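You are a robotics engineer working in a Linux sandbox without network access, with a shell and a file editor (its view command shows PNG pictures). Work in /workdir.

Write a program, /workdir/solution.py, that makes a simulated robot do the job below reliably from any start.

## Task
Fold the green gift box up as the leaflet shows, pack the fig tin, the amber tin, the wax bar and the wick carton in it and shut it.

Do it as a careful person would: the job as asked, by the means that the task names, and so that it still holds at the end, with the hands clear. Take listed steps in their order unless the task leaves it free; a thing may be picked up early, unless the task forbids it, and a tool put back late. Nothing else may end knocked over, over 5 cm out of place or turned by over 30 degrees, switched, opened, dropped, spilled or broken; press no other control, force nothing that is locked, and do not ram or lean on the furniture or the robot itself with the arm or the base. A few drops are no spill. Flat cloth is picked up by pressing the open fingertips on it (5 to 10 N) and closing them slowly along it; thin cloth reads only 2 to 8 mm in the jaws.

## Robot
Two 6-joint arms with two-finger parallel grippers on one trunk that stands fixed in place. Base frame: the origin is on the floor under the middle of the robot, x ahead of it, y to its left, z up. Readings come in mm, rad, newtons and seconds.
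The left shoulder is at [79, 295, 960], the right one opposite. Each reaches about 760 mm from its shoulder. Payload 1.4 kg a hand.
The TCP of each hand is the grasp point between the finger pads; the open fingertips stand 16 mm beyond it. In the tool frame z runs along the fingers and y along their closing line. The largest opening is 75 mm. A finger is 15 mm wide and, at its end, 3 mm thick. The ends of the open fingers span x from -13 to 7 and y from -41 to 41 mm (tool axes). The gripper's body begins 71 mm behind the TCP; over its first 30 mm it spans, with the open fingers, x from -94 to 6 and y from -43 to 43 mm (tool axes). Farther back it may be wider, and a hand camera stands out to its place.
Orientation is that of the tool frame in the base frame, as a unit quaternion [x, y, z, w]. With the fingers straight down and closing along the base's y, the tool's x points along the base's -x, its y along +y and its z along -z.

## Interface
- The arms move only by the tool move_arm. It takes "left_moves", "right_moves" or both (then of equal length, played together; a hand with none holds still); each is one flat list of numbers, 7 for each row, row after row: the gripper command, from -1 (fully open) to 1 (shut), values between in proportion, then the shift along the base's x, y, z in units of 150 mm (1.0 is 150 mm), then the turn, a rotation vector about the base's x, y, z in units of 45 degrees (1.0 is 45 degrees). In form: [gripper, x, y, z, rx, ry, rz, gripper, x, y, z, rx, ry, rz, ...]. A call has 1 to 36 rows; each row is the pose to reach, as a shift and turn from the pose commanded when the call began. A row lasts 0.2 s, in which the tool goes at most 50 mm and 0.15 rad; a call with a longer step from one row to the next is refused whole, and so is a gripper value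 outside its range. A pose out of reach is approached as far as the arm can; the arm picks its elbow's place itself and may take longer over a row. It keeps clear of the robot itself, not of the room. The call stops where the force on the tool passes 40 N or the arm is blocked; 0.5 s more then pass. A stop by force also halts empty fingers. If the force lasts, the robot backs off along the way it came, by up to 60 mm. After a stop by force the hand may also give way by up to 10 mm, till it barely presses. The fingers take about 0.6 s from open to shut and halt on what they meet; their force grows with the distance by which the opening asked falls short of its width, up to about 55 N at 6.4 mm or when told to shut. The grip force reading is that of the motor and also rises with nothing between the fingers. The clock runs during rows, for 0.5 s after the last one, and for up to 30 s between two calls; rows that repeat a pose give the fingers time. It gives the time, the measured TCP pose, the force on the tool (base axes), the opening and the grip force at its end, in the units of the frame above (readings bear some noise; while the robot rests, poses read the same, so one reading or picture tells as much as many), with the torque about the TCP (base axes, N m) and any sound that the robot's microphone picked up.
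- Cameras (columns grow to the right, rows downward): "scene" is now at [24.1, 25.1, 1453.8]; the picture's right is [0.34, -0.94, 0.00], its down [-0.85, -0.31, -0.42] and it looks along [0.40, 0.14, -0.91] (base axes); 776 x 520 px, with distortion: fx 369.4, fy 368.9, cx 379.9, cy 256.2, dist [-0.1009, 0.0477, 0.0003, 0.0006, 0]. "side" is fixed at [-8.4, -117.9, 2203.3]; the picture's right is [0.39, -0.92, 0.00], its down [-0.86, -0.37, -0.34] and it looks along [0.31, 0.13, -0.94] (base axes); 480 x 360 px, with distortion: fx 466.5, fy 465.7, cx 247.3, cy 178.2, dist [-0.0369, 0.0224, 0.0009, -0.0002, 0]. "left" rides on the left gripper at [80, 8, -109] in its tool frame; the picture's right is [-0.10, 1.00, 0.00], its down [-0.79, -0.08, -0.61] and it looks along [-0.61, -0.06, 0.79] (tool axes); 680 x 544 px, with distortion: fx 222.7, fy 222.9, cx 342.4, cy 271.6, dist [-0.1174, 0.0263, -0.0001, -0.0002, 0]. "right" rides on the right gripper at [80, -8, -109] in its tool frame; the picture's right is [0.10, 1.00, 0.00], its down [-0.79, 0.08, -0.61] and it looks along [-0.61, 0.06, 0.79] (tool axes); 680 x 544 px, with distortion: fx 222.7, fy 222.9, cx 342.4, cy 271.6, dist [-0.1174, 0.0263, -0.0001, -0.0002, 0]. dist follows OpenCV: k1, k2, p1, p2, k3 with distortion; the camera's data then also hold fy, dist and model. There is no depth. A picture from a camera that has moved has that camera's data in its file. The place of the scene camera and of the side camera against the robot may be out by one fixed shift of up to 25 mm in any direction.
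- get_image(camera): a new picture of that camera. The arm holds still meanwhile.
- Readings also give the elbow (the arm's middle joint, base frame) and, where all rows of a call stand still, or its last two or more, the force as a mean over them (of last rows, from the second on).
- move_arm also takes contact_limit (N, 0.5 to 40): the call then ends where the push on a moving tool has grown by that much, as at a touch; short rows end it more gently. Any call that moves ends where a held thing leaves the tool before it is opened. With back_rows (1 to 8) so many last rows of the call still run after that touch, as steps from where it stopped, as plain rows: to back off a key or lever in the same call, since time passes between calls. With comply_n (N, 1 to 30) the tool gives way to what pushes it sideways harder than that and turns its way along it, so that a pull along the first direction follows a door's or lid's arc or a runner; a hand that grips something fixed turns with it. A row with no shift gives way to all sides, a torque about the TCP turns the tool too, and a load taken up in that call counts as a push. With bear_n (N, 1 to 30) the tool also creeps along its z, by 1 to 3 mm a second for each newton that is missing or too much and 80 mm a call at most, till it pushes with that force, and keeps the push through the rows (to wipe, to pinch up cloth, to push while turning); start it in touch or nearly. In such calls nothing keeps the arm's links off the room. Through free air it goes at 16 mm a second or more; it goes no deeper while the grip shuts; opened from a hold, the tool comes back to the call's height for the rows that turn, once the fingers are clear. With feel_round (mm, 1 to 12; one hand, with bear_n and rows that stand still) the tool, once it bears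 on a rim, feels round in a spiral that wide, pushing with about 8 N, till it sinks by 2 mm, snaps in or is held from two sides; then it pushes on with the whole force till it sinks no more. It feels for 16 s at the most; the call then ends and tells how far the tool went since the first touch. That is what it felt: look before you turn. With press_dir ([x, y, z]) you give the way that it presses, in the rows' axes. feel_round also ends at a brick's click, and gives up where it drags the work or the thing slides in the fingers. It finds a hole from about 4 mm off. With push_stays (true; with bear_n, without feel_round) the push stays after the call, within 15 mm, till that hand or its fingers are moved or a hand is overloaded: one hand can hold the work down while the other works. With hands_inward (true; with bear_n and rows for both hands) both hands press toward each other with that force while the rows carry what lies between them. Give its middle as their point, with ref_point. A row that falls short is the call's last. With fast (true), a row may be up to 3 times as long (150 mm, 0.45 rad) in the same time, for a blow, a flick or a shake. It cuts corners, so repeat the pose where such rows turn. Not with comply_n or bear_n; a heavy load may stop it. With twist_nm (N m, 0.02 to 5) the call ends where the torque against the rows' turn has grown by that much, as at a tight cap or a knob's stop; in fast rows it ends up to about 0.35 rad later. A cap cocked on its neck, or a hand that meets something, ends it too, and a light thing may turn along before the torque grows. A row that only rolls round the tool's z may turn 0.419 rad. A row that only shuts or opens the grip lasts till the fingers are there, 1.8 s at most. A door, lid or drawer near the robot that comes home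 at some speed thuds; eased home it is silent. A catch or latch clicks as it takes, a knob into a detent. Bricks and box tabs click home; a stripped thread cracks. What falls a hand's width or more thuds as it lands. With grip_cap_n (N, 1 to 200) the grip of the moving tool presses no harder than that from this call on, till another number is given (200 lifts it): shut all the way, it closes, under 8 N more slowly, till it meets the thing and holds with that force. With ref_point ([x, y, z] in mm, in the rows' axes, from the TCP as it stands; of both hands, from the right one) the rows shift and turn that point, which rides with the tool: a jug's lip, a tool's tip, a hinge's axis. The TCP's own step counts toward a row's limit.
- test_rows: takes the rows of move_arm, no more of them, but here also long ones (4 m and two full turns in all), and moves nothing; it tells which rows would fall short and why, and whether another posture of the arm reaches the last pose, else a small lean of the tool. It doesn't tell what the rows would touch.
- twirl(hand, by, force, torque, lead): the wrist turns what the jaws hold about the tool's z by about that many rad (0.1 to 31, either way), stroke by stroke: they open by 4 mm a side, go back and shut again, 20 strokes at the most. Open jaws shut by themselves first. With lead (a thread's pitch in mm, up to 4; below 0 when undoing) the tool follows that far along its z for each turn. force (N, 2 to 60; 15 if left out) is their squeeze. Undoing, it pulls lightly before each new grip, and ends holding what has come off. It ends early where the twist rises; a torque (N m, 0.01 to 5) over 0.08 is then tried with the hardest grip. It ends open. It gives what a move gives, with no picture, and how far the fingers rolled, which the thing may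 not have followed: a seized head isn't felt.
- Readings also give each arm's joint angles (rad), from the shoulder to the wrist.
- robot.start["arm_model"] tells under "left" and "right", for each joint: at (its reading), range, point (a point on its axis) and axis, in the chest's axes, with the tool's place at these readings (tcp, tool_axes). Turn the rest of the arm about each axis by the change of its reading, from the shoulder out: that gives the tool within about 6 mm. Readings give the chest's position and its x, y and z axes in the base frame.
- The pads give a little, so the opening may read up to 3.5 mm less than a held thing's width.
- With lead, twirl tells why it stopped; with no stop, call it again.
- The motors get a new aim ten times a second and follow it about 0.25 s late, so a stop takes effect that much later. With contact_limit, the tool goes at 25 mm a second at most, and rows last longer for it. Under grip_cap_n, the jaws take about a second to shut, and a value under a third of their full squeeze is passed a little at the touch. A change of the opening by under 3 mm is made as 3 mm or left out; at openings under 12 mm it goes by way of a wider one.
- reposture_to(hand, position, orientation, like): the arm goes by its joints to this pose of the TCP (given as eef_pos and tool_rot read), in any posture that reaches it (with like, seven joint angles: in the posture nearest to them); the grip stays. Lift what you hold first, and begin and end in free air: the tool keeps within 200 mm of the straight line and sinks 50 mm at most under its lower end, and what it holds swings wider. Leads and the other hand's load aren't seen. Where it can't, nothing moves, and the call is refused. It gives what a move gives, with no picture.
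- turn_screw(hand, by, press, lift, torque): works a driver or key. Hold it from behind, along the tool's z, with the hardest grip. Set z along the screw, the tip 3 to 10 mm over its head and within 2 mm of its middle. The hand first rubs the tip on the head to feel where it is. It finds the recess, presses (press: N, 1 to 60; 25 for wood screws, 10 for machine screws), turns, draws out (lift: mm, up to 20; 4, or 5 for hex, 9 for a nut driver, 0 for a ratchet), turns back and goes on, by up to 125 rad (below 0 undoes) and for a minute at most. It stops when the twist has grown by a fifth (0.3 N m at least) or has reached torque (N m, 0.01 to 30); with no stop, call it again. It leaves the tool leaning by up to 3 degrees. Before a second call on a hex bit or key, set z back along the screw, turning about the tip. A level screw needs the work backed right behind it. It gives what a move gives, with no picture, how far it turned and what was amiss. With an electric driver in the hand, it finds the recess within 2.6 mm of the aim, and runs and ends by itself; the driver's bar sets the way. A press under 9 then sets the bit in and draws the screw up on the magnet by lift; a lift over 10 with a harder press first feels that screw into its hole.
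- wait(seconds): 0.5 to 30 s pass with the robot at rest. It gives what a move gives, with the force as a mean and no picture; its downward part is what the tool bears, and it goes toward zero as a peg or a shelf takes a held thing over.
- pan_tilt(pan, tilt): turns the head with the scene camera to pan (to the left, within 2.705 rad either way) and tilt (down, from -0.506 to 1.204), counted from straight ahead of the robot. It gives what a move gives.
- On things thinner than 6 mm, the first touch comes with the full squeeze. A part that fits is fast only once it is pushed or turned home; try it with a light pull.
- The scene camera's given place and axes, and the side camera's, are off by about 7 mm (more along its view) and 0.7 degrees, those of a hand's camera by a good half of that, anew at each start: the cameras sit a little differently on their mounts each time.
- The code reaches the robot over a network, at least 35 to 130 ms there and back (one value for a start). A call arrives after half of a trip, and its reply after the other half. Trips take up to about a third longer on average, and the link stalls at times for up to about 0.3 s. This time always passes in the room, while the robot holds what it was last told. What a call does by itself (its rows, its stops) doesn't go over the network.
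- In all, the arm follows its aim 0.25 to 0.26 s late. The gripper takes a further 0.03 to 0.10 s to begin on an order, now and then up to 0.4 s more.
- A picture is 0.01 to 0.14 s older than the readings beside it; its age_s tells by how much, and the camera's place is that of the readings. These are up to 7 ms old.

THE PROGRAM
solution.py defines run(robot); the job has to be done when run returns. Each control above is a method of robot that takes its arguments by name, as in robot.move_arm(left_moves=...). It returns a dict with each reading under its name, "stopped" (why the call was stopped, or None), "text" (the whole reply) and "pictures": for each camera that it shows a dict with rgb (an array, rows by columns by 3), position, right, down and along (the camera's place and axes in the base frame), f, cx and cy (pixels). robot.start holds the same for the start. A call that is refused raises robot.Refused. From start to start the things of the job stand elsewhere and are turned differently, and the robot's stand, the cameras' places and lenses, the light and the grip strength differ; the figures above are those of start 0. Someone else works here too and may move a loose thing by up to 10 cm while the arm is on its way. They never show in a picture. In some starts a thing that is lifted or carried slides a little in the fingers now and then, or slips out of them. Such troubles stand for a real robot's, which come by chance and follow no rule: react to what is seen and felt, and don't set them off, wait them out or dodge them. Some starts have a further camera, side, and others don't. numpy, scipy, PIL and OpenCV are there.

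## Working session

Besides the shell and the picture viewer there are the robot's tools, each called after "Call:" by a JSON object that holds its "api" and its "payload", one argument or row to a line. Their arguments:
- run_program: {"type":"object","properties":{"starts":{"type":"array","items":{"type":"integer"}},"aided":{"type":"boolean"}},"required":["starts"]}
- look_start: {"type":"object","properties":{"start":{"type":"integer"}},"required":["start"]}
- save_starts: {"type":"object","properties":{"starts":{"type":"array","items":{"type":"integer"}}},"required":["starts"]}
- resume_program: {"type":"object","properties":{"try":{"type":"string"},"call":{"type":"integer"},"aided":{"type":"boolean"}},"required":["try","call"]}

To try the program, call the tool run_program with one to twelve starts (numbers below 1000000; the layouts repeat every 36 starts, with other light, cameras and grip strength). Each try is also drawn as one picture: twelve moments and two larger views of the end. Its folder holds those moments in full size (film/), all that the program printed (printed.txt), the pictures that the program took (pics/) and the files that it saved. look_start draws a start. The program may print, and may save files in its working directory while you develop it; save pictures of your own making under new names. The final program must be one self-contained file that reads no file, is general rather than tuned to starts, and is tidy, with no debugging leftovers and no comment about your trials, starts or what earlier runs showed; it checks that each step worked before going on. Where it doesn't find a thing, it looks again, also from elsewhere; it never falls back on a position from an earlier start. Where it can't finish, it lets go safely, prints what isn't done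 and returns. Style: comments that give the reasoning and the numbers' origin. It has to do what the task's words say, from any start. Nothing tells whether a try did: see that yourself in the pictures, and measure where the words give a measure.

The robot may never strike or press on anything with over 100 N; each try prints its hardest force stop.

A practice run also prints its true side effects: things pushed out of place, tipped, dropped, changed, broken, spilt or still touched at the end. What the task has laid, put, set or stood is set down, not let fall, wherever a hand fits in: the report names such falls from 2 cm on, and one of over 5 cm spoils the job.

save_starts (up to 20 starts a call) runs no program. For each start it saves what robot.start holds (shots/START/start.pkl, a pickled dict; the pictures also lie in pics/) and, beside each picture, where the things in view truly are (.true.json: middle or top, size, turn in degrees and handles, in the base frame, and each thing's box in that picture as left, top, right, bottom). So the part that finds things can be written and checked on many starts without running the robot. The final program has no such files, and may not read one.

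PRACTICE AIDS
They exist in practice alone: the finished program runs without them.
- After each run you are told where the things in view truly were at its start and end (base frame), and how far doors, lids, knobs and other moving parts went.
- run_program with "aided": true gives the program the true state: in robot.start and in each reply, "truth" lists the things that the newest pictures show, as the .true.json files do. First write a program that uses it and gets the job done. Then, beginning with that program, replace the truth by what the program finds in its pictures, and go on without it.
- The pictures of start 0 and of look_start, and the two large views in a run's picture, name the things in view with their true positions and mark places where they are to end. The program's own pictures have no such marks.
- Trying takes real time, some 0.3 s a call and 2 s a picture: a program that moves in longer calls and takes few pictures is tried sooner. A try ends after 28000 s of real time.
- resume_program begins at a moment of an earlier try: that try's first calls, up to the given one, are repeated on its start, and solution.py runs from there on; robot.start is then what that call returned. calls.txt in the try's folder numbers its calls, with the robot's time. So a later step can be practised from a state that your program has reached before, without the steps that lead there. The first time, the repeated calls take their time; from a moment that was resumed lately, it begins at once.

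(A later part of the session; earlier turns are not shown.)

```bash
cd /workdir; cat new/e_plan.py; sed -n 330,692p new/f_steps.py
```

```text
# ---------------------------------------------------------------- planning

APART = 105                      # the robot keeps the arms' middle lines about so far from each other


def inside_table(rig, points):
    """How far points lie inside the table's edges."""
    return np.minimum(points[..., :2] - rig.table, rig.table + TABLE_SIZE - points[..., :2]).min(-1)


def off_leaflet(rig, points):
    """How far points stay off the leaflet and the space behind it."""
    x, y, z = ((points - (*rig.leaflet[:2], TABLE)) @ rz(rig.leaflet[2])).T
    c, s = SHEET[1, 2], SHEET[1, 0]
    return np.max([z * s - x * c, -y, y - SHEET_SIZE[0], z - SHEET_SIZE[1] * c], 0).min()


def margin(rig, hand, p, R, *rest):
    """How safe a waypoint is: 1 with ample reach and room, 0 at a limit. Walls stand some 100 mm
    beyond the table's ends and right behind it, and a low cabinet 80 mm to its right."""
    q = rig.joints(hand, p, R, *rest)
    if q is None or any(np.abs(q - barred).max() < 0.15 for barred in rig.barred[hand]):
        return -60
    points = np.vstack([p + HULL @ R.T, p])
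    x, y, z = (points - (*rig.table, TABLE)).T
    return min(leeway(q) / 0.15, room(hand, q) / 10, z[:-1].min() / 10, off_leaflet(rig, points) / 25,
               (TABLE_SIZE[0] - x.max()) / 20, (y + np.where(z < 100, 80, 100)).min() / 20, (TABLE_SIZE[1] + 100 - y.max()) / 20)


class Rehearsal(Rig):
    """Goes through moves without the robot, and notes what they ask of the hands and where the card is."""

    def __init__(self, pose, folds, moves, *how):
        self.x, self.P, self.stand = np.zeros(36), np.zeros((36, 36)), np.array(pose, float)
        self.folds, self.play, self.parked = {**dict.fromkeys(FOLDS, 0), **folds}, {}, set(HANDS)
        self.aim, self.clamped, self.pried, self.heard = {}, False, None, ""
        self.place(pose)
        self.moments, self.card, middle = [], [self.rims()], self.stand * (1, 1, 0)
        # Where hands press on the card, and where weight lies on it.
        self.pressed, self.laden = [middle], [middle, self.card[0].mean(0)]
        moves(self, *how)

    def pose(self, hand, x=None):
        return self.aim[hand][:2]

    def look(self, *_):
        self.card.append(self.rims())

    def within_reach(self, hand, waypoint):
        return waypoint

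    def park(self, hand):
        self.parked.add(hand)

    def move(self, ways, **_):
        self.parked -= set(ways)
        for hand, way in ways.items():
            for waypoint in way:
                self.aim[hand] = p, R, _, wrench = waypoint
                self.pressed += [p + R @ TIP] * int(wrench[2] < -5.5)
                self.moments.append([(name, *self.aim[name]) for name in (hand, OTHER[hand]) if name not in self.parked])

    def drive(self, hand, way, most, **_):
        self.move({hand: way})

    def opening(self, hand):
        return 0

    def unsure(self, *_):
        pass

    def shift(self, pose):
        """The turn and shift that take the rehearsal to another pose of the box."""
        B = rz(pose[2] - self.stand[2])
        return B, (*pose[:2], 0) - B @ (*self.stand[:2], 0)

    def margin(self, rig, pose, least=-np.inf):
        """The least margin of all moments, up to 1; the count ends once it is below least."""
        B, t = self.shift(pose)
        # The card has to stay off the leaflet, and lie on the table wherever it is pressed down. Weights
        # keep 20 mm more from the edge, as the box may be left so far off its stand and must not tip.
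        worst = min(1, off_leaflet(rig, np.vstack(self.card) @ B.T + t) / 20, inside_table(rig, self.pressed @ B.T + t).min() / 8,
                    (inside_table(rig, self.laden @ B.T + t).min() - 20) / 12)
        for moment in self.moments:
            ways = [(hand, B @ p + t, B @ R, width, np.r_[B @ wrench[:3], B @ wrench[3:]]) for hand, p, R, width, wrench in moment]
            worst = min(worst, margin(rig, *ways[0]))
            if len(ways) == 2 and worst > -9:
                worst = min(worst, (cdist(*(bones(way[0], rig.joints(*way)) for way in ways)).min() - APART) / 20)
            if worst < least:
                break
        return worst

    def footprint(self, pose):
        """Points of the table that the card covers or that the hands pass lower over than a tin is high."""
        points = np.vstack([*self.card, *(np.vstack([p + HULL @ R.T, p + R @ TIP]) for (_, p, R, *_), *_ in self.moments)])
        B, t = self.shift(pose)
        return (points[points[:, 2] < TABLE + 34] @ B.T + t)[:, :2]


def choose_stand(rig, rehearsals, wish, toll=0.0):
    """The pose of the box at which rehearsed moves have the best margin, less a price for its distance
    from a wish and a toll for leaving that at all."""
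    poses = np.array(list(product(range(300, 471, 10), range(-140, 141, 20), wish[2] + np.arange(-24, 25, 6))))
    prices = np.linalg.norm((poses - wish) / (300, 300, 40), axis=1) + toll * (poses != wish).any(1)
    best = -np.inf, wish
    for price, pose in zip(np.sort(prices), poses[prices.argsort()]):
        worst = 1
        for rehearsal in rehearsals:
            if worst - price > best[0]:
                worst = min(worst, rehearsal.margin(rig, pose, best[0] + price))
        best = max(best, (worst - price, pose), key=lambda option: option[0])
    return best[1]


def swept(folds, start, end):
    """Points of the table that the card covers on its way from one pose to another."""
    points = rim_points(frames(folds), RIM_POINT[::5], RIM_PANEL[::5])
    points = np.vstack([points[points[:, 2] < 34], (0, 0, 0), (175, 0, 0) if not folds.get("back wall") else (0, 0, 0)])
    return np.vstack([(points @ rz(yaw).T)[:, :2] + (x, y) for x, y, yaw in np.linspace(start, end, 16)])


        finally:
            rig.stand = stand


def put_aside(rig, name, now, later):
    if rig.locked:
        give_way(rig, name, (0, PACK_NOD, 38))
    hand = SEATS[name][2]
    ways = grips(rig, name, hand, rig.goods[name], NODS)
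    if ways[0][0] <= 0:
        return drag(rig, name)
    yaw, nod, pose = plan_aside(rig, name, ways, now, later)
    yaw = fetch(rig, name, hand, yaw, nod)
    carry(rig, name, hand, [*rig.goods[name][:2], yaw], pose, nod, 25)
    set_down(rig, name, hand, pose, nod, 16)


def in_box(rig, name):
    B, origin = rig.box()
    return (np.abs((top_rim(name, rig.goods[name]) - origin) @ B)[:, :2] < (HALF_U + 4, HALF_V + 4)).all()


def overhang(rig, name, hand, view):
    """How far the middle of a held thing lies ahead of the fingertips: it is looked for as if it still lay on the table."""
    (p, R, *_), (Rm, tm) = over(rig, (0, 0), GRIP_HEIGHT, 0, PACK_NOD), rig.mount[hand]
    view.R, view.t = R @ Rm, p + R @ tm - rig.x[BOX][2] * Z
    pose, goodness = locate_good(view, name, lambda place: np.hypot(*place) < 30)
    # A thing that has slid down in the fingers looks as if it lay farther back, so that is not believed.
    return np.clip(pose[0], 2, 9) if goodness > 0.7 else 4


def pack_one(rig, name):
    """Puts a thing in its seat, or first where the hand can take it as the seat needs."""
    settle_box(rig)
    give_way(rig, name, [PACK_NOD], seat_moves)
    hand, (B, origin) = SEATS[name][2], rig.box()
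    value, yaw, nod = grips(rig, name, hand, rig.goods[name], [PACK_NOD])[0]
    if value < 0.1:
        return put_aside(rig, name, rig.tray[:, :2], rig.tray[:, :2])
    yaw = fetch(rig, name, hand, yaw, nod)
    carry(rig, name, hand, [*rig.goods[name][:2], yaw], seat(rig, name), nod, 70, [origin + B @ (u, v, 0) for u in (0, 60) for v in (-150, 150)])
    view = rig.picture(hand)
    rig.look(hand, view=view)
    pose = seat(rig, name)
    set_down(rig, name, hand, pose - overhang(rig, name, hand, view) * heading(pose[2]), nod, 6)


# ---------------------------------------------------------------- the job

def let_go(rig):
    """Puts back what is carried, opens the fingers and takes both hands away."""
    if rig.load:
        (name, hand, pose, nod), rig.load = rig.load, None
        if holds(rig, name, hand):
            arm, above = Hand(rig, hand), rig.within_reach(hand, over(rig, pose, rig.ceiling(), pose[2], nod))
            with suppress(Blocked):
                try:
                    arm.go(*arm.rise(), above, step=25, carrying=True)
                except Blocked:
                    rig.jump(hand, above)
                set_down(rig, name, hand, pose, nod, 16)
    for hand in HANDS:
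        if hand not in rig.parked:
            arm = Hand(rig, hand)
            # Fingers that are shut on nothing stay so, and those on card open only as far as the box has room.
            arm.grip(75 if rig.opening(hand) > 4 else 30 * (rig.opening(hand) > 0.7))
            with suppress(Blocked):
                arm.go(arm.rise()[0], rest=3, grip_cap_n=200)
    for hand in HANDS:
        try:
            rig.park(hand)
        except Blocked:
            rig.jump(hand, (np.array([260, SIDE[hand] * 370, 1000]), DOWN))
            rig.parked.add(hand)
    rig.clamped = False


def inspect(rig, guesses=({},)):
    """Measures the box with the hands away; if it is not where it was, it is searched on the whole table."""
    rig.park("right")
    if not rig.clamped:
        rig.park("left")
    rig.unsure(3, 2)
    loose = {fold: 6 for guess in guesses for fold in guess}
    with suppress(Blocked):
        if rig.look("scene", loose, guesses):
            return
    unclamp(rig)
    rig.stand_back()
    view = rig.over_table("scene")
    pose = locate_box(view, rig.folds, rig.placed())
    rig.place((*pose[:2], wrap(pose[2] + 90) - 90))
    rig.unsure(8, 2)
    with suppress(Blocked):
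        if rig.look("scene", loose, guesses, view):
            return
    raise Unfinished("the box is not to be seen, or not in any state that is known")


def insist(rig, action, *arguments):
    """For looks and other actions that do no harm when begun anew."""
    for _ in range(2):
        try:
            return action(*arguments)
        except Blocked as why:
            print(why)
            let_go(rig)
    return action(*arguments)


def attempt(rig, what, step, check, tries=5):
    """Does a step till its check, which looks for itself, is content."""
    for _ in range(tries):
        try:
            step()
        except Blocked as why:
            print(f"{what}: {why}")
            let_go(rig)
        if insist(rig, check):
            return
    raise Unfinished(f"could not {what}")


def measure(rig, fold):
    """The angle of a fold, whatever it may be. The panel that it hangs on may have moved too, and so may a side's ears."""
    parent, ears = PANELS[fold][0], [ear for ear in EARS if PANELS[ear][0] == fold]
    rig.play[fold], moved = 2, {parent: rig.folds[parent]} if parent in rig.play else {}
    inspect(rig, [{**guess, **moved, **dict.fromkeys(ears, bent)} for guess in near(fold, rig.folds[fold], -30 * (fold in EARS), 100)
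                  for bent in ((SPLAY, -18, -4) if ears else (0,))])
    return rig.folds[fold]


def fold_step(rig, fold, step, least, tries=5):
    """A step that leaves a fold at an angle of at least so many degrees."""
    begin(rig, fold)
    attempt(rig, f"fold the {fold}", step, lambda: measure(rig, fold) > least, tries)


def make_room(rig, now, later):
    """Puts aside the goods that lie in a zone of the table."""
    def away(name):
        return clearance(name, rig.goods[name], now) > 4

    def check(name):
        if not sight(rig, name, rig.over_table(SEATS[name][2])):
            find_goods(rig, [name])
        return away(name)

    # The thing that is easiest to take goes first, which makes room round the others.
    for _ in GOODS:
        names = [name for name in GOODS if not away(name)]
        if names:
            name = max(names, key=lambda name: grips(rig, name, SEATS[name][2], rig.goods[name], (0, 20))[0][0])
            attempt(rig, f"put the {name} aside", lambda: put_aside(rig, name, now, later), lambda: check(name), 6)


def find_blank(rig):
    """Turns the head till the scene camera shows the flat blank; there it stays. Returns that view."""
    rig.stand_back()
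    for pan, tilt in ((0.0, 1.05), (0.0, 1.15), (0.25, 1.05), (-0.25, 1.05)):
        rig.call("pan_tilt", pan=pan, tilt=tilt)
        view = rig.over_table("scene")
        pose = locate_box(view, {}, (400, 0))
        rig.place((*pose[:2], wrap(pose[2] + 90) - 90))
        rig.P[BOX, BOX] = slid(20, 2)[BOX, BOX] + np.diag([0, 0, 9, 0, 0, 0])
        with suppress(Blocked):
            if rig.look("scene", view=view):
                return view
    raise Unfinished("the blank is not to be seen")


def survey(rig):
    """Finds the blank, the table, the leaflet and the goods, and calibrates both arms on the blank."""
    for hand in HANDS:
        view, (p, R) = View(rig.robot.start["pictures"][hand]), rig.reading(hand)
        rig.mount[hand] = fit_mount(view, R.T @ view.R, (view.t - p) @ R)
    view = insist(rig, find_blank, rig)

    def find_site():
        rig.leaflet = locate_leaflet(rig.over_table("scene", view), rig.placed())
        # The leaflet stands on the table, if not with the whole of its foot.
        rig.table = locate_table(view, [rig.placed()[:2], rig.leaflet[:2], rig.leaflet[:2] + 330 * heading(rig.leaflet[2] + 90)[:2]])

    find_site()
    # Four looks in postures like those of the work tell the six joints' errors apart.
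    for name in HANDS:
        hand = Hand(rig, name, -rig.placed()[2])
        for place, R in (((0, 100, 130), lean(0, 0)), ((-100, 80, 60), lean(-70, 25, -100)),
                         ((60, 100, 70), lean(-90, 30, 30)), ((-20, 40, 50), lean(90, 15))):
            options = (hand.at(np.add(place, (dx, dy, 0)), R) for dx, dy in sorted(product(range(-160, 121, 40), (-80, -40, 0, 40, 80)), key=np.linalg.norm))
            waypoint = next((option for option in options if margin(rig, name, *option[:2]) > 1), None)
            if waypoint:
                try:
                    hand.go(waypoint)
                    hand.look()
                except Blocked:
                    insist(rig, inspect, rig)
        insist(rig, hand.park)
    # The scene camera's own error is now known too.
    find_site()
    insist(rig, find_goods, rig, [name for name in GOODS if not sight(rig, name, view)])
    rig.first, rig.stands, rig.zones, rig.tray = plan(rig)


def first_ways(rig, side):
    """How a side is best pried and swept up where the blank lies, with nothing yet to move it by: the
    margin, and the arguments of both moves. The side's own hand, with little lean, is preferred."""
    pose = rig.placed()

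    def best(move, folds, *more):
        ways = sorted(product(HANDS, (0, 180), (0, 15, 30), *more), key=lambda how: (how[0] != side) + np.abs(how[2:]) @ (0.07, 0.01)[:len(how) - 2])
        found = -np.inf, None
        for rank, how in enumerate(ways):
            price = 0.4 * rank / len(ways)
            if 1 - price > found[0]:
                value = Rehearsal(pose, folds, move, side, *how).margin(rig, pose, found[0] + price) - price
                found = max(found, (value, how), key=lambda option: option[0])
        return found

    values, ways = zip(best(pry, {}), best(sweep, {side + " side": 10}, (0, -70, 70, -130, 160)))
    return min(values), *ways


def plan(rig):
    """Chooses the side to begin with, and a stand for the box in each later step. Returns that side, the
    stands, the zone of the table that each step needs, and the card's rims as they will be for packing."""
    pose, ways = rig.placed(), {side: first_ways(rig, side) for side in HANDS}
    first = max(HANDS, key=lambda side: ways[side][0])
    second, rehearsal = OTHER[first], Rehearsal(pose, {}, side_moves, first, *ways[first][1:])
    stands, zones = {first + " side": pose}, {first + " side": rehearsal.footprint(pose)}

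    # The folds as they stand between the steps.
    sides = {fold: 90 if "side" in fold else SPLAY for fold in FOLDS if "side" in fold or "ear" in fold}
    ears = dict.fromkeys(sides, 90)
    walled = {**ears, **dict.fromkeys(LOCKED, 90)}
    tray = {**walled, "back wall": 32}
    bent = {**tray, **dict.fromkeys(LID_FOLDS, 60)}
    # The lid needs 285 mm to swing round to the right, and the tins a strip beyond that.
    y = max(20, rig.table[1] + 365)
    # Sides and ears are folded with the lid pointing away, so that each hand has its own side. From then on
    # the lid points to the right, and the left hand holds the front wall. Steps of a group share a stand if they can.
    groups = [((385, y - 20, 0), {second + " side": ({fold: sides[fold] for fold in sides if first in fold}, side_moves, second),
                                  **{ear: (sides, ear_moves, ear) for ear in EARS}}),
              ((380, y, -88), {"front wall": (ears, front_moves), "back wall": (walled, back_moves)}),
              *(((370, y - 20, yaw), {name: (tray, bend_moves, name)}) for name, (_, _, yaw, _) in LID_FOLDS.items()),
              ((370, y, -88), {**{wing + " crease": (bent, flatten_moves, wing) for wing in WINGS},
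                                "goods": (bent, seat_moves), "lid": (bent, shut_moves)})]
    for wish, steps in groups:
        rehearsals = {name: Rehearsal((0, 0, wish[2]), *step) for name, step in steps.items()}
        common = choose_stand(rig, rehearsals.values(), wish)
        for name, rehearsal in rehearsals.items():
            before, pose, folds = pose, choose_stand(rig, [rehearsal], common, 0.35), steps[name][0]
            # While a wing is creased, the lid is pressed down on the table.
            flat = swept({**folds, "back wall": 0} if "crease" in name else folds, pose, pose)
            stands[name], zones[name] = pose, np.vstack([rehearsal.footprint(pose), swept(folds, before, pose), flat])
    # By the time that the lid is shut, no goods lie about.
    del zones["lid"]
    return first, stands, zones, Rehearsal(stands["goods"], bent, seat_moves).card[0]


def begin(rig, step):
    """Clears the table for a step."""
    rig.stand, zones = rig.stands[step], list(rig.zones.values())[list(rig.zones).index(step):]
    make_room(rig, zones[0], np.vstack(zones))


def fold_sides(rig):
    first, second = rig.first, OTHER[rig.first]
    # Prying hangs on friction and does not take every time, so it is given more tries.
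    fold_step(rig, first + " side", lambda: side_moves(rig, first, *first_ways(rig, first)[1:]), 78, 8)
    fold_step(rig, second + " side", lambda: (haul(rig), side_moves(rig, second)), 78, 8)


def fold_ears(rig):
    for ear in EARS:
        fold_step(rig, ear, lambda: (haul(rig), ear_moves(rig, ear)), 65)


def fold_front(rig):
    def check():
        inspect(rig, [dict(zip(FRONT, angles)) for angles in ((90, 90, 90), *product((3, 25, 50), (3, 30, 55), (3, 30, 60)))])
        # The wall springs back to some 50 degrees unless the inner wall is caught. Whether that is by
        # its tabs cannot be seen from above, but they click.
        if rig.folds["front wall"] > 75:
            rig.folds.update(zip(FRONT, (90, 82, 97)))
        return rig.folds["front wall"] > 75 and rig.locked

    begin(rig, "front wall")
    attempt(rig, "turn the box", lambda: haul(rig), lambda: rig.at_stand(12, 4))
    # A pull on a side would spring an inner wall that is only wedged, so the box is left if it is near its stand.
    attempt(rig, "fold and lock the front wall", lambda: (rig.at_stand(25, 8) or haul(rig), front_moves(rig)), check, 7)
    rig.folds.update(dict.fromkeys(LOCKED, 90))
    rig.play = {fold: sd for fold, sd in rig.play.items() if fold not in LOCKED}


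def fold_back(rig):
    rig.play["lid"] = 2
    fold_step(rig, "back wall", lambda: back_moves(rig), 15)
    rig.play["back wall"] = 4


def fold_lid_flaps(rig):
    for name in LID_FOLDS:
        fold_step(rig, name, lambda: bend_moves(rig, name), 42)
    for name in WINGS:
        begin(rig, name + " crease")
        # A wing stands edge-on to the scene camera, so it is the hand's last look that counts.
        attempt(rig, f"crease the {name}", lambda: (settle_box(rig), flatten_moves(rig, name)), lambda: rig.folds[name] > 86 or inspect(rig))


def pack_goods(rig):
    def check(name):
        # The walls hide up to a third of a thing in the box.
        if not (sight(rig, name, rig.over_table(SEATS[name][2]), 0.55, 30) and in_box(rig, name)):
            inspect(rig)
            find_goods(rig, [name])
        return in_box(rig, name)

    begin(rig, "goods")
    for name in SEATS:
        attempt(rig, f"pack the {name}", lambda: pack_one(rig, name), lambda: check(name), 8)


def shut_lid(rig):
    open_ = {fold: rig.folds[fold] for fold in ("back wall", "lid", *LID_FOLDS)}
    shut = dict.fromkeys(open_, 90)

    def turn():
        """How far the lid has come round: 180 degrees when it lies level. Its picture tells that to about 3."""
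        return rig.folds["back wall"] + rig.folds["lid"]

    def check():
        inspect(rig, [shut, *({**shut, wing: 0} for wing in WINGS),
                      *({**open_, "back wall": wall, "lid": lid} for wall in (30, 50, 70) for lid in (0, 20, 40, 60))])
        return turn() > 174

    rig.stand = rig.stands["lid"]
    insist(rig, inspect, rig)
    attempt(rig, "shut the lid", lambda: press_moves(rig) if turn() > 150 else shut_moves(rig), check)
    for wing in WINGS:
        if rig.folds[wing] < 45:
            raise Unfinished(f"the lid is down, but its {wing} has stayed outside")


# In the leaflet's order.
STAGES = {"finding the things": survey, "the sides": fold_sides, "the ears": fold_ears, "the front wall": fold_front,
          "the back wall": fold_back, "the lid's wings and flap": fold_lid_flaps, "packing": pack_goods, "shutting the lid": shut_lid}


def run(robot):
    rig, left_to_do = Rig(robot), list(STAGES)
    try:
        for name, stage in STAGES.items():
            stage(rig)
            left_to_do.remove(name)
    except Exception as why:    # whatever it was, the hands have to let go
        print(f"Stopped: {why}. Not done: {', '.join(left_to_do)}.")
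    try:
        let_go(rig)
    except Blocked as why:
        print(f"The hands are open, but could not be taken away: {why}")
    if not left_to_do:
        print("The box is folded, packed and shut.")
```

```bash
cd /workdir; cat new/d_moves.py
```

```text
class Hand:
    """One hand of the rig, with a frame of its own on the box: x ahead of the robot, y outward to the
    hand's side, z up. So one description of a way serves both hands and all flaps."""

    def __init__(self, rig, name, turn=0, origin=(0, 0), outward=0):
        self.rig, self.name, self.flip = rig, name, np.diag([1.0, outward or SIDE[name], 1])
        self.M = rz(turn) @ self.flip
        self.origin = self.M @ (*origin, 0)

    def at(self, place, attitude, width=None, point=TIP, push=(0, 0, 0)):
        M = self.M
        return self.rig.at(self.origin + M @ place, M @ attitude @ self.flip, width, self.flip @ point, M @ push)

    def go(self, *way, **options):
        self.rig.move({self.name: way}, **options)

    def drive(self, most, *way, **options):
        self.rig.drive(self.name, way, most, **options)

    def height(self):
        return self.rig.where(self.name)[2]

    def look(self, *how):
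        return self.rig.look(self.name, *how)

    def grip(self, width):
        """The next move starts with this order to the fingers."""
        p, R, _, wrench = self.rig.aim[self.name]
        self.rig.aim[self.name] = p, R, width, wrench

    def rise(self):
        """Waypoints that take the push off and lead straight up, clear of the card."""
        if self.name in self.rig.parked:
            return []
        (p, R, *_), true = self.rig.aim[self.name], self.rig.pose(self.name)[0]
        # In free air the hand rests within 10 mm of its aim; farther off, something holds it back.
        p = p if np.linalg.norm(p - true) < 10 else true
        climb = max(0, self.rig.box()[1][2] + self.rig.ceiling() - (p + R @ TIP)[2])
        return [(p, R, None, np.zeros(6)), self.rig.within_reach(self.name, (p + climb * Z, R, None, np.zeros(6)))]

    def park(self):
        self.rig.park(self.name)


def down(force):
    return 0, 0, -force


def ray(degrees):
    """In a crease's frame: the direction of its flap when that is folded by an angle."""
    return rx(degrees) @ Y


def corner(nod, y=0):
    """The part of a fingertip that meets the table when the hand leans forward by nod."""
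    return 1.5 + 4.5 * np.clip(nod / 10, -1, 1), y, 16


def near(name, angle, low, high):
    """Guesses for a look: a fold at angles 10 degrees apart, beginning with the one that is expected."""
    return [{name: a} for a in sorted(range(low, high + 1, 10), key=lambda a: abs(a - angle))]


# ---------------------------------------------------------------- sides and ears

# A crease springs back to about 55 % of the widest angle that it has had, so each flap is bent well
# past its place. That takes 2 to 5 N at the flap's edge, which would slide a blank that is not held.

EARS = [f"{side} {end} ear" for side in HANDS for end in ("front", "back")]
SPLAY = -33                      # while a side is swept up, the table bends its ears back by so much


def hold(hand, x, y, tilt=20, nod=0):
    """Pins the card to the table with the shut fingers; the hand leans outward to leave room for the other."""
    R, tip = rx(-tilt) @ ry(-nod), corner(nod)
    hand.go(*hand.rise(), hand.at((x, y, 75), R, 0, tip), hand.at((x, y, 14), R, 0, tip))
    hand.go(hand.at((x, y, 0), R, 0, tip), hand.at((x, y, 0), R, 0, tip, down(14)), step=8)


def at_side(rig, side, name, turn):
    """A hand in the frame of a side's crease; it faces the lid, or with a turn of 180 the front."""
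    return Hand(rig, name, turn, (0, HALF_V), -SIDE[side] if turn else SIDE[side])


def pry(rig, side, name, turn=0, nod=0):
    """Lifts the edge of a flat side, which is too thin for a finger to get under it. One fingertip pins
    the floor; the other closes on the cut edge and takes it along by friction as the hand rolls up."""
    hand = at_side(rig, side, name, turn)

    def at(y, z, roll, width, finger, push=0):
        return hand.at((0, y, z), rx(roll) @ ry(-nod), width, corner(nod, finger), down(push))

    rig.park(OTHER[name])
    hand.go(*hand.rise(), at(WALL + 6, 75, -2, 75, 37.5))
    hand.go(at(WALL + 6, 10, -2, 75, 37.5), step=15)
    hand.look()
    # The outer finger comes down 4 mm beyond the edge and closes to 2 mm within it. Under 24 N the soft
    # wrist gives till both fingertips bear, whatever its error of roll.
    y = WALL - 34.3
    hand.go(at(y + 1, 0, -2, 75, 0), at(y + 1, 0, -2, 75, 0, 7),
            *(at(y, 0, -2, w, 0, f) for w, f in ((70, 7), (65, 7), (65, 7), (65, 24))), step=8, rest=0)
    # 12 N on the edge carry it, and neither buckle the card nor push it from under the inner finger.
    hand.grip(0)
    y -= 32.5
    hand.go(*(at(y, 0, roll, 0, -31.5, 24) for roll in (3, 26)), rest=3, grip_cap_n=12)
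    hand.grip(75)
    hand.go(at(y, 0, 26, 75, -31.5), at(y, 50, 10, 75, -31.5), grip_cap_n=200)
    rig.unsure(2, 1)
    rig.folds[side + " side"], rig.pried = 10, side
    hand.park()


def sweep(rig, side, name, turn=0, nod=0, pin=0):
    """The hand of that name stands a side up, while the other pins the card at u = pin."""
    hand, holder, fold = at_side(rig, side, name, turn), Hand(rig, OTHER[name], -rig.placed()[2]), side + " side"
    # 38 degrees is as flat as the fingers can lie with the gripper's body clear of the table.
    R, tip = rx(-38) @ ry(-nod), corner(nod)
    face, end = (tip[0], *FACE[1:]), (tip[0], *END[1:])

    def arc(angle, radius, point, normal=0, radial=0):
        return hand.at(radius * ray(angle), R, 0, point, rx(angle) @ (0, -radial, normal))

    hold(holder, *((pin, -15 * SIDE[side], 0) @ holder.M)[:2], nod=nod)
    hand.go(*hand.rise(), hand.at((0, WALL + 15, 75), R, 0, tip), hand.at((0, WALL + 15, 25), R, 0, tip))
    hand.go(hand.at((0, WALL + 11, 7), R, 0, tip), step=15)
    hand.look({fold: 6})
    start = rig.folds[fold]
    if start < 5:
        rig.pried = None
        raise Blocked(f"the {fold} lies too flat for a finger to get under it")
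    # The edge first rides up the finger's slope; from 60 degrees on, the finger's end pushes 10 mm within it.
    if start < 45:
        y = WALL - 2 - 24 * ruler(start)[1]
        hand.go(hand.at((0, WALL + 7, 1), R, 0, tip), hand.at((0, y, 1), R, 0, tip), hand.at((0, y, 1), R, 0, tip, (0, -3, 0)), step=5)
        hand.go(*(arc(a, WALL, face, 4, 2.5) for a in np.arange(start + 3, 56, 8)), step=8)
    else:
        hand.go(arc(25, WALL - 10, end), arc(45, WALL - 10, end), step=10)
    hand.go(*(arc(a, WALL - 10, end, 4) for a in (65, 80, 95, 110)), step=10)
    hand.drive(12, *(arc(a, WALL - 10, end, 4) for a in (125, 140, 152, 160, 160, 160)), step=10, rest=2)
    hand.go(*(arc(a, WALL - 10, tip) for a in np.linspace(150, 45, 6)), step=15)
    rig.folds.update({fold: 88, side + " front ear": SPLAY, side + " back ear": SPLAY})
    rig.play.update({side + " front ear": 4, side + " back ear": 4})


def side_moves(rig, side, prying=None, sweeping=None):
    # From above, the scene camera cannot tell a flat side from one that is up by 20 degrees.
    if rig.pried != side and rig.folds[side + " side"] < 25:
        pry(rig, side, *prying or [side])
    sweep(rig, side, *sweeping or [side])


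def ear_moves(rig, ear):
    """Swings an ear inward to 165 degrees, 42 mm from its crease. The other hand pins the blank at the far end."""
    side, end = ear.split()[0], -1 if "front" in ear else 1
    hand, holder = Hand(rig, side), Hand(rig, OTHER[side])

    def arc(angle, off, force=0):
        # The hand rights itself on the way, so as not to meet the top of the side.
        tilt = np.interp(angle, (0, 90, 150), (25, 15, 5))
        R = lean(-70, tilt, -120) if end < 0 else lean(-90, tilt)
        c, s = ruler(angle)
        normal = np.array([end * s, c, 0])
        return np.array([end * (62.7 + 42 * c), 87 - 42 * s, 22]) + off * normal, R, 0, TIP, -force * normal

    hold(holder, *((92, 10, 15, 10) if end < 0 else (-80, 5, 17)))
    # The finger comes down beyond the farthest that an ear can stand out.
    (u, v, z), R = arc(SPLAY, 20)[:2]
    hand.go(*hand.rise(), hand.at((u, v, 80), R, 0), hand.at((u, v, z), R), step=20)
    hand.go(*(hand.at(*arc(a, 4, 2.5)) for a in np.linspace(SPLAY + 10, 165, 16)), step=10, rest=5)
    hand.go(*(hand.at(*arc(a, 8)) for a in range(165, 49, -20)), step=15)
    rig.folds[ear] = 90


# ---------------------------------------------------------------- front and back wall

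FRONT = ["front wall", "wall top", "inner wall"]
LOCKED = [*FRONT, "left side", "right side", "left front ear", "right front ear"]   # what the tabs hold square


def hold_side(holder, depth, angle, width=None, pitch=0, push=0):
    """A waypoint with the fingers so deep round the right side, with the box pitched up about the lid's far end."""
    p = (WALL - depth) * ray(angle) + (22 - 240, HALF_V, 0)
    return holder.at(ry(pitch) @ p + (240, 0, 0), ry(pitch) @ rx(angle - 90) @ rz(180) @ ry(-43), width, push=down(push))


def fold_over(rig, hand, holder):
    """Stands the front wall up and folds the inner wall over the ears, till the fingers are astride both."""
    R, length = rx(-38), 100.3

    def arc(angle, radius, point, normal=0, radial=0):
        return hand.at(radius * ray(angle), R, 0, point, rx(angle) @ (0, -radial, normal))

    def over_top(phi, d, tilt, force=0, width=None):
        """The inner finger d along the inner wall, which is phi past upright; the outer one keeps just
        outside the front wall. The narrow wall top takes 80 % of the bend till it lies on the ears."""
        p = CARD / 2 * Z + WALL * ray(91) + 5.9 * ray(90 + min(0.8 * phi, 110)) + d * ray(90 + phi) + 2 * ray(phi)
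        span = (np.interp(phi, (0, 60, 100, 125), (25, 14, 6, 1)) - p[1]) / ruler(tilt)[0]
        return hand.at(p, rx(-tilt), width or span, (1.5, -span / 2, 16), -force * ray(min(phi, 90)))

    def brace(angle, radius, tilt, width, force=4):
        """The outer finger on the front wall."""
        return hand.at(radius * ray(angle), rx(-tilt), width, (1.5, width / 2, 16), force * ray(angle + 90))

    hand.go(*hand.rise(), hand.at((0, length + 15, 75), R, 0), hand.at((0, length + 15, 25), R))
    hand.go(hand.at((0, length + 11, 7), R), step=15)
    hand.look()
    # To get a finger under the flat card, the holder lifts the box's front off the table.
    if rig.folds["front wall"] < 15:
        holder.go(hold_side(holder, 23, 94, pitch=6), step=10)
        hand.go(hand.at((0, length - 20, 4), R), step=8)
        rig.folds.update({fold: max(rig.folds[fold], angle) for fold, angle in zip(FRONT, (12, 5, 5))})
    rig.move({"right": [hold_side(holder, 23, 94), hold_side(holder, 23, 94, push=12)],
              "left": [hand.at((0, length - 26, 5), R, push=(0, -1, -1))]}, step=8)
    rig.unsure(3, 1)
    hand.look(dict.fromkeys(FRONT, 6))
    creased = rig.folds["wall top"] + rig.folds["inner wall"] > 50
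    if not creased or rig.folds["front wall"] < 30:
        hand.drive(8, *(hand.at((0, y, 3), R, push=(0, -3, 0)) for y in (62, 52, 42)), step=6)
        hand.go(*(arc(a, 46, FACE, 4, 2) for a in (28, 38, 48, 56)), step=8)
        hand.drive(8, *(arc(a, 38, END, 4) for a in (65, 75, 85, 91, 91)), step=8, rest=2)
        if creased:
            hand.go(*(arc(a, 38, END) for a in (70, 50, 30)), hand.at((0, 74, 5), R), step=10)
    if creased:
        # Card that has been folded before stands as a hook, which fits between the open fingers.
        hand.go(brace(20, 60, 38, 65, 0), brace(25, 32, 38, 65, 0), step=10)
        hand.drive(9, *(brace(a, 32, 38, 65) for a in (45, 60, 75, 86, 91)),
                   *(brace(91, *how) for how in ((32, 38, 45), (30, 26, 38), (26, 16, 34), (18, 8, 30))), step=5, rest=2)
    else:
        # A push close to the wall top bends that rather than the inner wall, which would else meet the floor too soon.
        hand.go(hand.at((0, 4, 60), rx(-45), 0, push=(0, -3, 0)), step=10)
        hand.drive(14, *(over_top(phi, max(10, 22 - phi / 5), 45, 5 + phi / 25) for phi in range(0, 91, 15)), step=10, rest=2)
        hand.drive(14, *(over_top(phi, 10, 40, 8) for phi in (100, 110, 120)), step=10, rest=2)
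        for phi, tilt, force, width in ((130, 40, 11, 20), (140, 35, 9, 17), (148, 30, 7, 13)):
            hand.go(over_top(phi, 10, tilt, force, width), rest=3)
        hand.go(*(over_top(*how, 2) for how in ((135, 16, 30), (135, 28, 24), (142, 38, 16), (150, 40, 6))), step=10, rest=2)


def sink_tabs(rig, hand):
    """Pinches the inner wall upright, so that its tabs stand over their slots, and pushes them in."""
    def astride(tilt, depth, width, push=3, twist=0, nod=6):
        return hand.at((14, CARD / 2, WALL + 1), rz(twist) @ rx(tilt) @ ry(nod), width, (1.5, width / 2, 16 - depth), down(push))

    for tilt, depth, width in ((4, 38, 28), (4, 38, 19), (2, 36, 12.5)):
        hand.go(astride(tilt, depth, width), step=4, rest=3)
    if rig.opening("left") > 16 or hand.height() > 20:
        raise Blocked("the inner wall does not come down")
    # The fingers cannot be set finely under 12 mm. The rest of the way to the wall's 7.5 mm comes from
    # tilting and twisting them, with no push down, under which the tabs would stick on the floor.
    for tilt, twist in ((6, 0), (9, 0), (9, -5), (9, -9)):
        hand.go(astride(tilt, 35, 12.5, 0, twist), turn=0.02, rest=2)
    # Leaning along the wall by over 20 degrees, the gripper's racks bear on the wall top while the pinch holds.
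    for nod, force in ((14, 5), (19, 8), (22, 8), (24, 9), (26, 10)):
        if "click" not in rig.heard:
            hand.go(astride(9, min(42, 26 + nod), 12.5, force, -3, nod), turn=0.03, rest=2)
    hand.go(astride(6, 42, 12.5), turn=0.06)
    hand.go(astride(2, 42, 20), rest=3)


def front_moves(rig):
    """The left hand folds the front wall and locks it; the right one holds the box by its right side."""
    hand, holder = Hand(rig, "left", 90, (-60, HALF_U)), Hand(rig, "right")

    def upright():
        # The wall either stands, or has sprung back to about half of its angles.
        hand.look(dict.fromkeys(FRONT, 4), [dict(zip(FRONT, angles)) for angles in ((90, 80, 99), (52, 50, 60), (42, 35, 68))])
        return rig.folds["front wall"] > 80

    holder.go(*holder.rise(), hold_side(holder, -35, rig.folds["right side"], 40))
    holder.look()
    holder.go(hold_side(holder, 23, rig.folds["right side"]), step=15)
    holder.grip(0)
    holder.go(hold_side(holder, 23, rig.folds["right side"]), rest=3)
    # With the side a little past upright, its ear lies low enough for the wall top to pass over it.
    holder.go(hold_side(holder, 23, 94))
    rig.folds["right side"] = 92
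    rig.unsure(3, 1)
    if rig.folds["front wall"] > 80:
        hand.go(*hand.rise(), hand.at((80, -3, 75), rx(-5), 45))
    if rig.folds["front wall"] > 80 and upright():
        hand.go(hand.at((80, -3, 35), rx(-5)), hand.at((20, -3, 22), rx(-5)), step=20)
    else:
        fold_over(rig, hand, holder)
    sink_tabs(rig, hand)
    hand.go(hand.at((20, -3, 22), rx(-5), 45), hand.at((80, -3, 35), rx(-5)), hand.at((100, -3, 70), rx(0)), hand.at((115, -3, 70), rz(60), 0))
    rig.folds.update(dict.fromkeys(LOCKED, 90))
    rig.unsure(2, 1)
    if upright():
        # A push fit takes up to 25 N. The shut fingers press across the wall top, over the far tab.
        hand.go(hand.at((115, -4, 50), rz(60), 0), step=8, rest=3)
        for force in (8, 16, 24, 30):
            hand.go(hand.at((115, -4, 50), rz(60), 0, push=down(force)), rest=3)
        hand.go(hand.at((115, -4, 50), rz(60)), hand.at((115, -4, 90), rz(60)))
        rig.locked = "click" in rig.heard
    hand.park()
    holder.go(hold_side(holder, 23, 90))
    holder.grip(40)
    holder.go(hold_side(holder, 23, 90), hold_side(holder, 23, 90), hold_side(holder, -35, 90), step=15)


def clamp(rig):
    """The left hand takes the finished front wall, which is stiff enough to hold the box by, and
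    slides the box to its stand."""
    holder = Hand(rig, "left", 90, (0, HALF_U))
    if not rig.clamped:
        holder.go(*holder.rise(), holder.at((0, -3, 80), rx(0), 36))
        holder.look()
        holder.go(holder.at((0, -3, 22), rx(0)), step=15)
        holder.grip(0)
        holder.go(holder.at((0, -3, 22), rx(0)), rest=3)
        rig.clamped = True
    if not rig.at_stand(6, 2):
        way = []
        for pose in np.linspace(rig.placed(), rig.stand, 5)[1:]:
            rig.place(pose)
            way.append(holder.at((0, -3, 22), rx(0)))
        holder.go(*way, step=15, turn=0.08, rest=3)
        rig.unsure(3, 2)
        rig.look("scene")
    return holder


def unclamp(rig, park=True):
    if rig.clamped:
        holder, rig.clamped = Hand(rig, "left", 90, (0, HALF_U)), False
        holder.grip(24)
        holder.go(holder.at((0, -3, 22), rx(0)), rest=3)
        holder.go(holder.at((0, -3, 58), rx(0)), holder.at((0, 40, 80), rx(-15)), step=20)
        if park:
            holder.park()
        rig.unsure(2, 1)


def settle_box(rig):
    """Leaves the box at its stand, and the left hand out of the way."""
    if not rig.at_stand(15, 5):
        rig.park("right")
        clamp(rig)
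    unclamp(rig)


def back_moves(rig):
    """Raises the back wall, with the lid on it, against the back ears. It sinks back to some 30 degrees
    under the lid's weight, which leaves the box open and the lid's flaps in free air."""
    holder, hand = clamp(rig), Hand(rig, "right", 90, (0, HALF_U))
    R, length = rx(-42), 211.8

    def arc(angle, radius, point, normal=0):
        return hand.at(radius * ray(angle), R, 0, point, normal * ray(angle + 90))

    def pitch(angle, push=0):
        return holder.at(rx(-angle) @ (0, -3, 22), rx(-angle), push=down(push))

    hand.go(*hand.rise(), hand.at((0, length + 20, 75), R, 0), hand.at((0, length + 15, 12), R))
    hand.look()
    # The holder rocks the box on its front edge, so that the flap's end lifts and a finger gets under it.
    holder.go(pitch(8), rest=3)
    hand.go(hand.at((0, length - 14, 5), R), step=8)
    holder.go(pitch(0), pitch(0, 6))
    hand.go(*(arc(a, r, FACE) for a, r in ((8, 210), (16, 211), (24, 212), (32, 212), (40, 212), (48, 212))), step=15)
    hand.go(*(arc(a, 202, END, 1) for a in (56, 64, 72, 80, 88, 93)), step=15, rest=3)
    hand.go(*(arc(a, r, TIP) for a, r in ((80, 202), (70, 202), (60, 202), (45, 205), (42, 245))), step=20)
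    rig.folds["back wall"] = 32


# ---------------------------------------------------------------- wings, flap and lid

# For each flap of the lid: where its crease is taken and how that lies, in the frame of the lid's
# crease; the box's turn and the hand's nod at which the right arm reaches it.
WINGS = "left wing", "right wing"
LID_FOLDS = {"left wing": ((82.1, 78, 0), -90, -122, 44), "right wing": ((-82.1, 78, 0), 90, -48, -25), "flap": ((-10, 123.2, 0), 0, -88, 20)}


def on_lid(rig, name, up, place, attitude, width, point, push=(0, 0, 0)):
    """A waypoint in the frame of a crease on the lid; up is 1 with the lid as it rests, 0 with it pressed flat."""
    crease, turn = LID_FOLDS[name][:2]
    wall = up * rig.folds["back wall"]
    L = rx(wall + up * rig.folds["lid"])
    C = L @ rz(turn)
    return Hand(rig, "right", 90, (0, HALF_U)).at(CARD / 2 * Z + WALL * ray(wall) + L @ crease + C @ place, C @ attitude, width, point, C @ push)


def bend_moves(rig, name):
    """Pinches a flap of the lid and turns it about its crease as far as the wrist goes, which leaves some
    60 degrees. The front flap gets no more: its spring against the inner wall keeps the lid shut."""
    hand, nod = Hand(rig, "right"), LID_FOLDS[name][3]
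    peak, low = (108, 0.4) if name == "flap" else (115, 1)

    def at(place, roll, width, up=1.0):
        return on_lid(rig, name, up, place, rx(roll - 90) @ ry(-nod), width, corner(nod))

    def pinch(angle):
        return at(17 * ray(angle), angle, 0, np.interp(angle, (40, peak), (1, low)))

    clamp(rig)
    hand.go(*hand.rise(), at((0, 58, 12), 40, 40))
    hand.look()
    hand.go(at((0, 17, 0), 40, 40), step=20)
    hand.grip(0)
    hand.go(pinch(40), rest=3)
    hand.go(*(pinch(angle) for angle in (65, 85, peak)), rest=3)
    hand.go(pinch(85), pinch(60))
    hand.grip(30)
    hand.go(pinch(60), pinch(60), at(65 * ray(60), 60, 30))
    hand.look({"back wall": 6, name: 6}, near(name, 60, 0, 80))


def flatten_moves(rig, name):
    """Creases a wing right over, so that it stands square and passes inside the box's side. One finger
    presses the lid on the table, 47 mm within the crease, and the other closes over the wing."""
    hand, (nod, flip) = Hand(rig, "right"), (0, 1) if name == "left wing" else (-20, -1)

    def squeeze(y, z, push=18, up=0.0, lift=0, inward=0):
        """The outer fingertip is at y and z from the crease."""
        w = np.hypot(y + 47, z)
        R = rx(np.degrees(np.arctan2(z, y + 47))) @ ry(-nod) @ rz(90 - 90 * flip)
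        return on_lid(rig, name, up, (0, -47, lift), R, w, corner(flip * nod, -flip * w / 2), (0, -inward, -push))

    hand.go(*hand.rise(), squeeze(28, 0, 0, 0.5, 90))
    hand.look({name: 5})
    hand.go(*(squeeze(28, 0, 0, up) for up in (1, 0.5, 0.1)), step=15)
    hand.go(squeeze(28, 2, 0), squeeze(28, 2), step=6)
    for y, z, force in ((17, 10, 0), (8, 22, 2), (-4, 27, 4), (-17, 22, 5), (-23, 13, 5), (-23, 3, 3), (-23, -2, 2)):
        hand.go(squeeze(y, z, inward=force), step=5, turn=0.07)
    hand.go(squeeze(-22, 13), squeeze(-15, 22), squeeze(-2, 27), squeeze(10, 15), squeeze(10, 0, 0, 0.3, 10), squeeze(10, 0, 0, 0.5, 70), step=15)
    rig.unsure(3, 2)
    hand.look({"back wall": 10, name: 6}, near(name, 80, 50, 110))


def shut_moves(rig):
    """The right hand raises the back wall and rolls the lid over; the left one tucks the flap in."""
    hand, other = (Hand(rig, name, 90, (0, HALF_U), -1) for name in ("right", "left"))
    hinge, heel, span = (-10, 0, WALL + CARD / 2), (-10, 0.8, 38), 66

    def lift(angle, radius, depth, force=0.0):
        return hand.at((-10, 0, 0) + radius * ray(angle), rx(-42) @ ry(-10), 0, (1.5, 0, 16 - depth), force * ray(angle + 90))

    def push(angle, radius=59, width=span, force=1.0):
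        """The upper finger on the lid, at an angle from flat open; the lower one comes to back the wall."""
        return hand.at(hinge + radius * ray(angle) + 0.8 * ray(angle - 90), rx(-40) @ ry(-10), width, corner(10, -width / 2), force * ray(angle + 90))

    def rock(tilt, forward, force):
        """The hand rocks about its lower finger, which keeps the back wall on the ears."""
        return hand.at(heel + span * ray(180 - tilt), rx(-tilt) @ ry(-10), span, corner(10, -span / 2), (0, -forward, -force))

    def finger(y, z, force=0):
        return other.at((0, y, z), rx(55), 0, push=(0, force, 0))

    def tuck(lid, flap, depth, force=0):
        """The left fingertip on the flap, but 10 mm over the front wall at the least."""
        _, y, z = hinge + 123.2 * ray(lid) + depth * ray(lid + flap) + 0.8 * ray(lid + flap - 90)
        return finger(y, max(z, 59), force)

    rest = rig.folds["back wall"]
    clamp(rig)
    hand.go(*hand.rise(), hand.at((0, 240, 130), rx(-42) @ ry(-10), 0))
    hand.look()
    hand.go(lift(rest - 6, 200, 14), lift(rest - 6, 172, 14))
    hand.go(*(lift(a, 172, 14) for a in np.arange(min(rest, 49), 50, 8)), step=15)
    hand.go(*(lift(a, 150, 0, 0.5) for a in (58, 66, 74, 82, 88)), step=15, rest=2)
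    rig.folds["back wall"] = 80
    # The left hand makes way for the lid, and from outside keeps the box from sliding.
    unclamp(rig, False)
    other.go(finger(-165, 62))
    other.look({"back wall": 8, "lid": 6})
    other.go(finger(-150, 46), finger(-133, 36), step=10)
    hand.go(push(92, 95, 0), push(96, 80, 33), push(100), step=8, rest=2)
    for angles in ((110, 120), (130, 138), (144, 149)):
        hand.go(*map(push, angles), step=6, rest=2)
    # At 150 degrees the flap's end is still over the front wall. Bent to 112, it points inside that wall.
    rig.folds.update({"back wall": 89, "lid": 61})
    other.go(finger(-170, 62), finger(-172, 115), tuck(150, 20, 40))
    other.look({"back wall": 2, "lid": 6, "flap": 6})
    lid = np.clip(rig.folds["back wall"] + rig.folds["lid"], 144, 157) + 2
    for flap, force in ((50, 0), (70, 1), (90, 3), (112, 4)):
        rig.move({"left": [tuck(lid, flap, 29, force)], "right": [rock(40, 0.7 * force, 1)]}, step=6, rest=2)
    for share in (0.25, 0.5, 0.75, 1):
        rig.move({"left": [tuck(lid + share * (167 - lid), 112 - 4 * share, 29, 4)], "right": [rock(40 - 18 * share, 2, 2)]}, step=4, rest=2)
    rig.move({"left": [finger(-128, 66), finger(-165, 90)], "right": [rock(22, 0, 2)]}, step=8)
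    for tilt, force in ((16, 3), (10, 4), (9, 8)):
        hand.go(rock(tilt, 1, force), step=4, rest=3)
    hand.go(rock(10, 0, 0), hand.at((-10, 10, 60), rx(-15) @ ry(-10), span, corner(10, span / 2)), step=8)
    rig.folds.update(dict.fromkeys(FOLDS, 90))


def press_moves(rig):
    """Presses a lid home that stands a little open, near its front edge."""
    hand = Hand(rig, "left", 90, (0, HALF_U))
    hand.go(*hand.rise(), hand.at((0, -25, 90), rx(0), 0))
    hand.go(hand.at((0, -25, WALL - 2), rx(0)), hand.at((0, -25, WALL - 2), rx(0), push=down(5)), step=5, rest=3)
    hand.go(hand.at((0, -25, 90), rx(0)), step=15)
```

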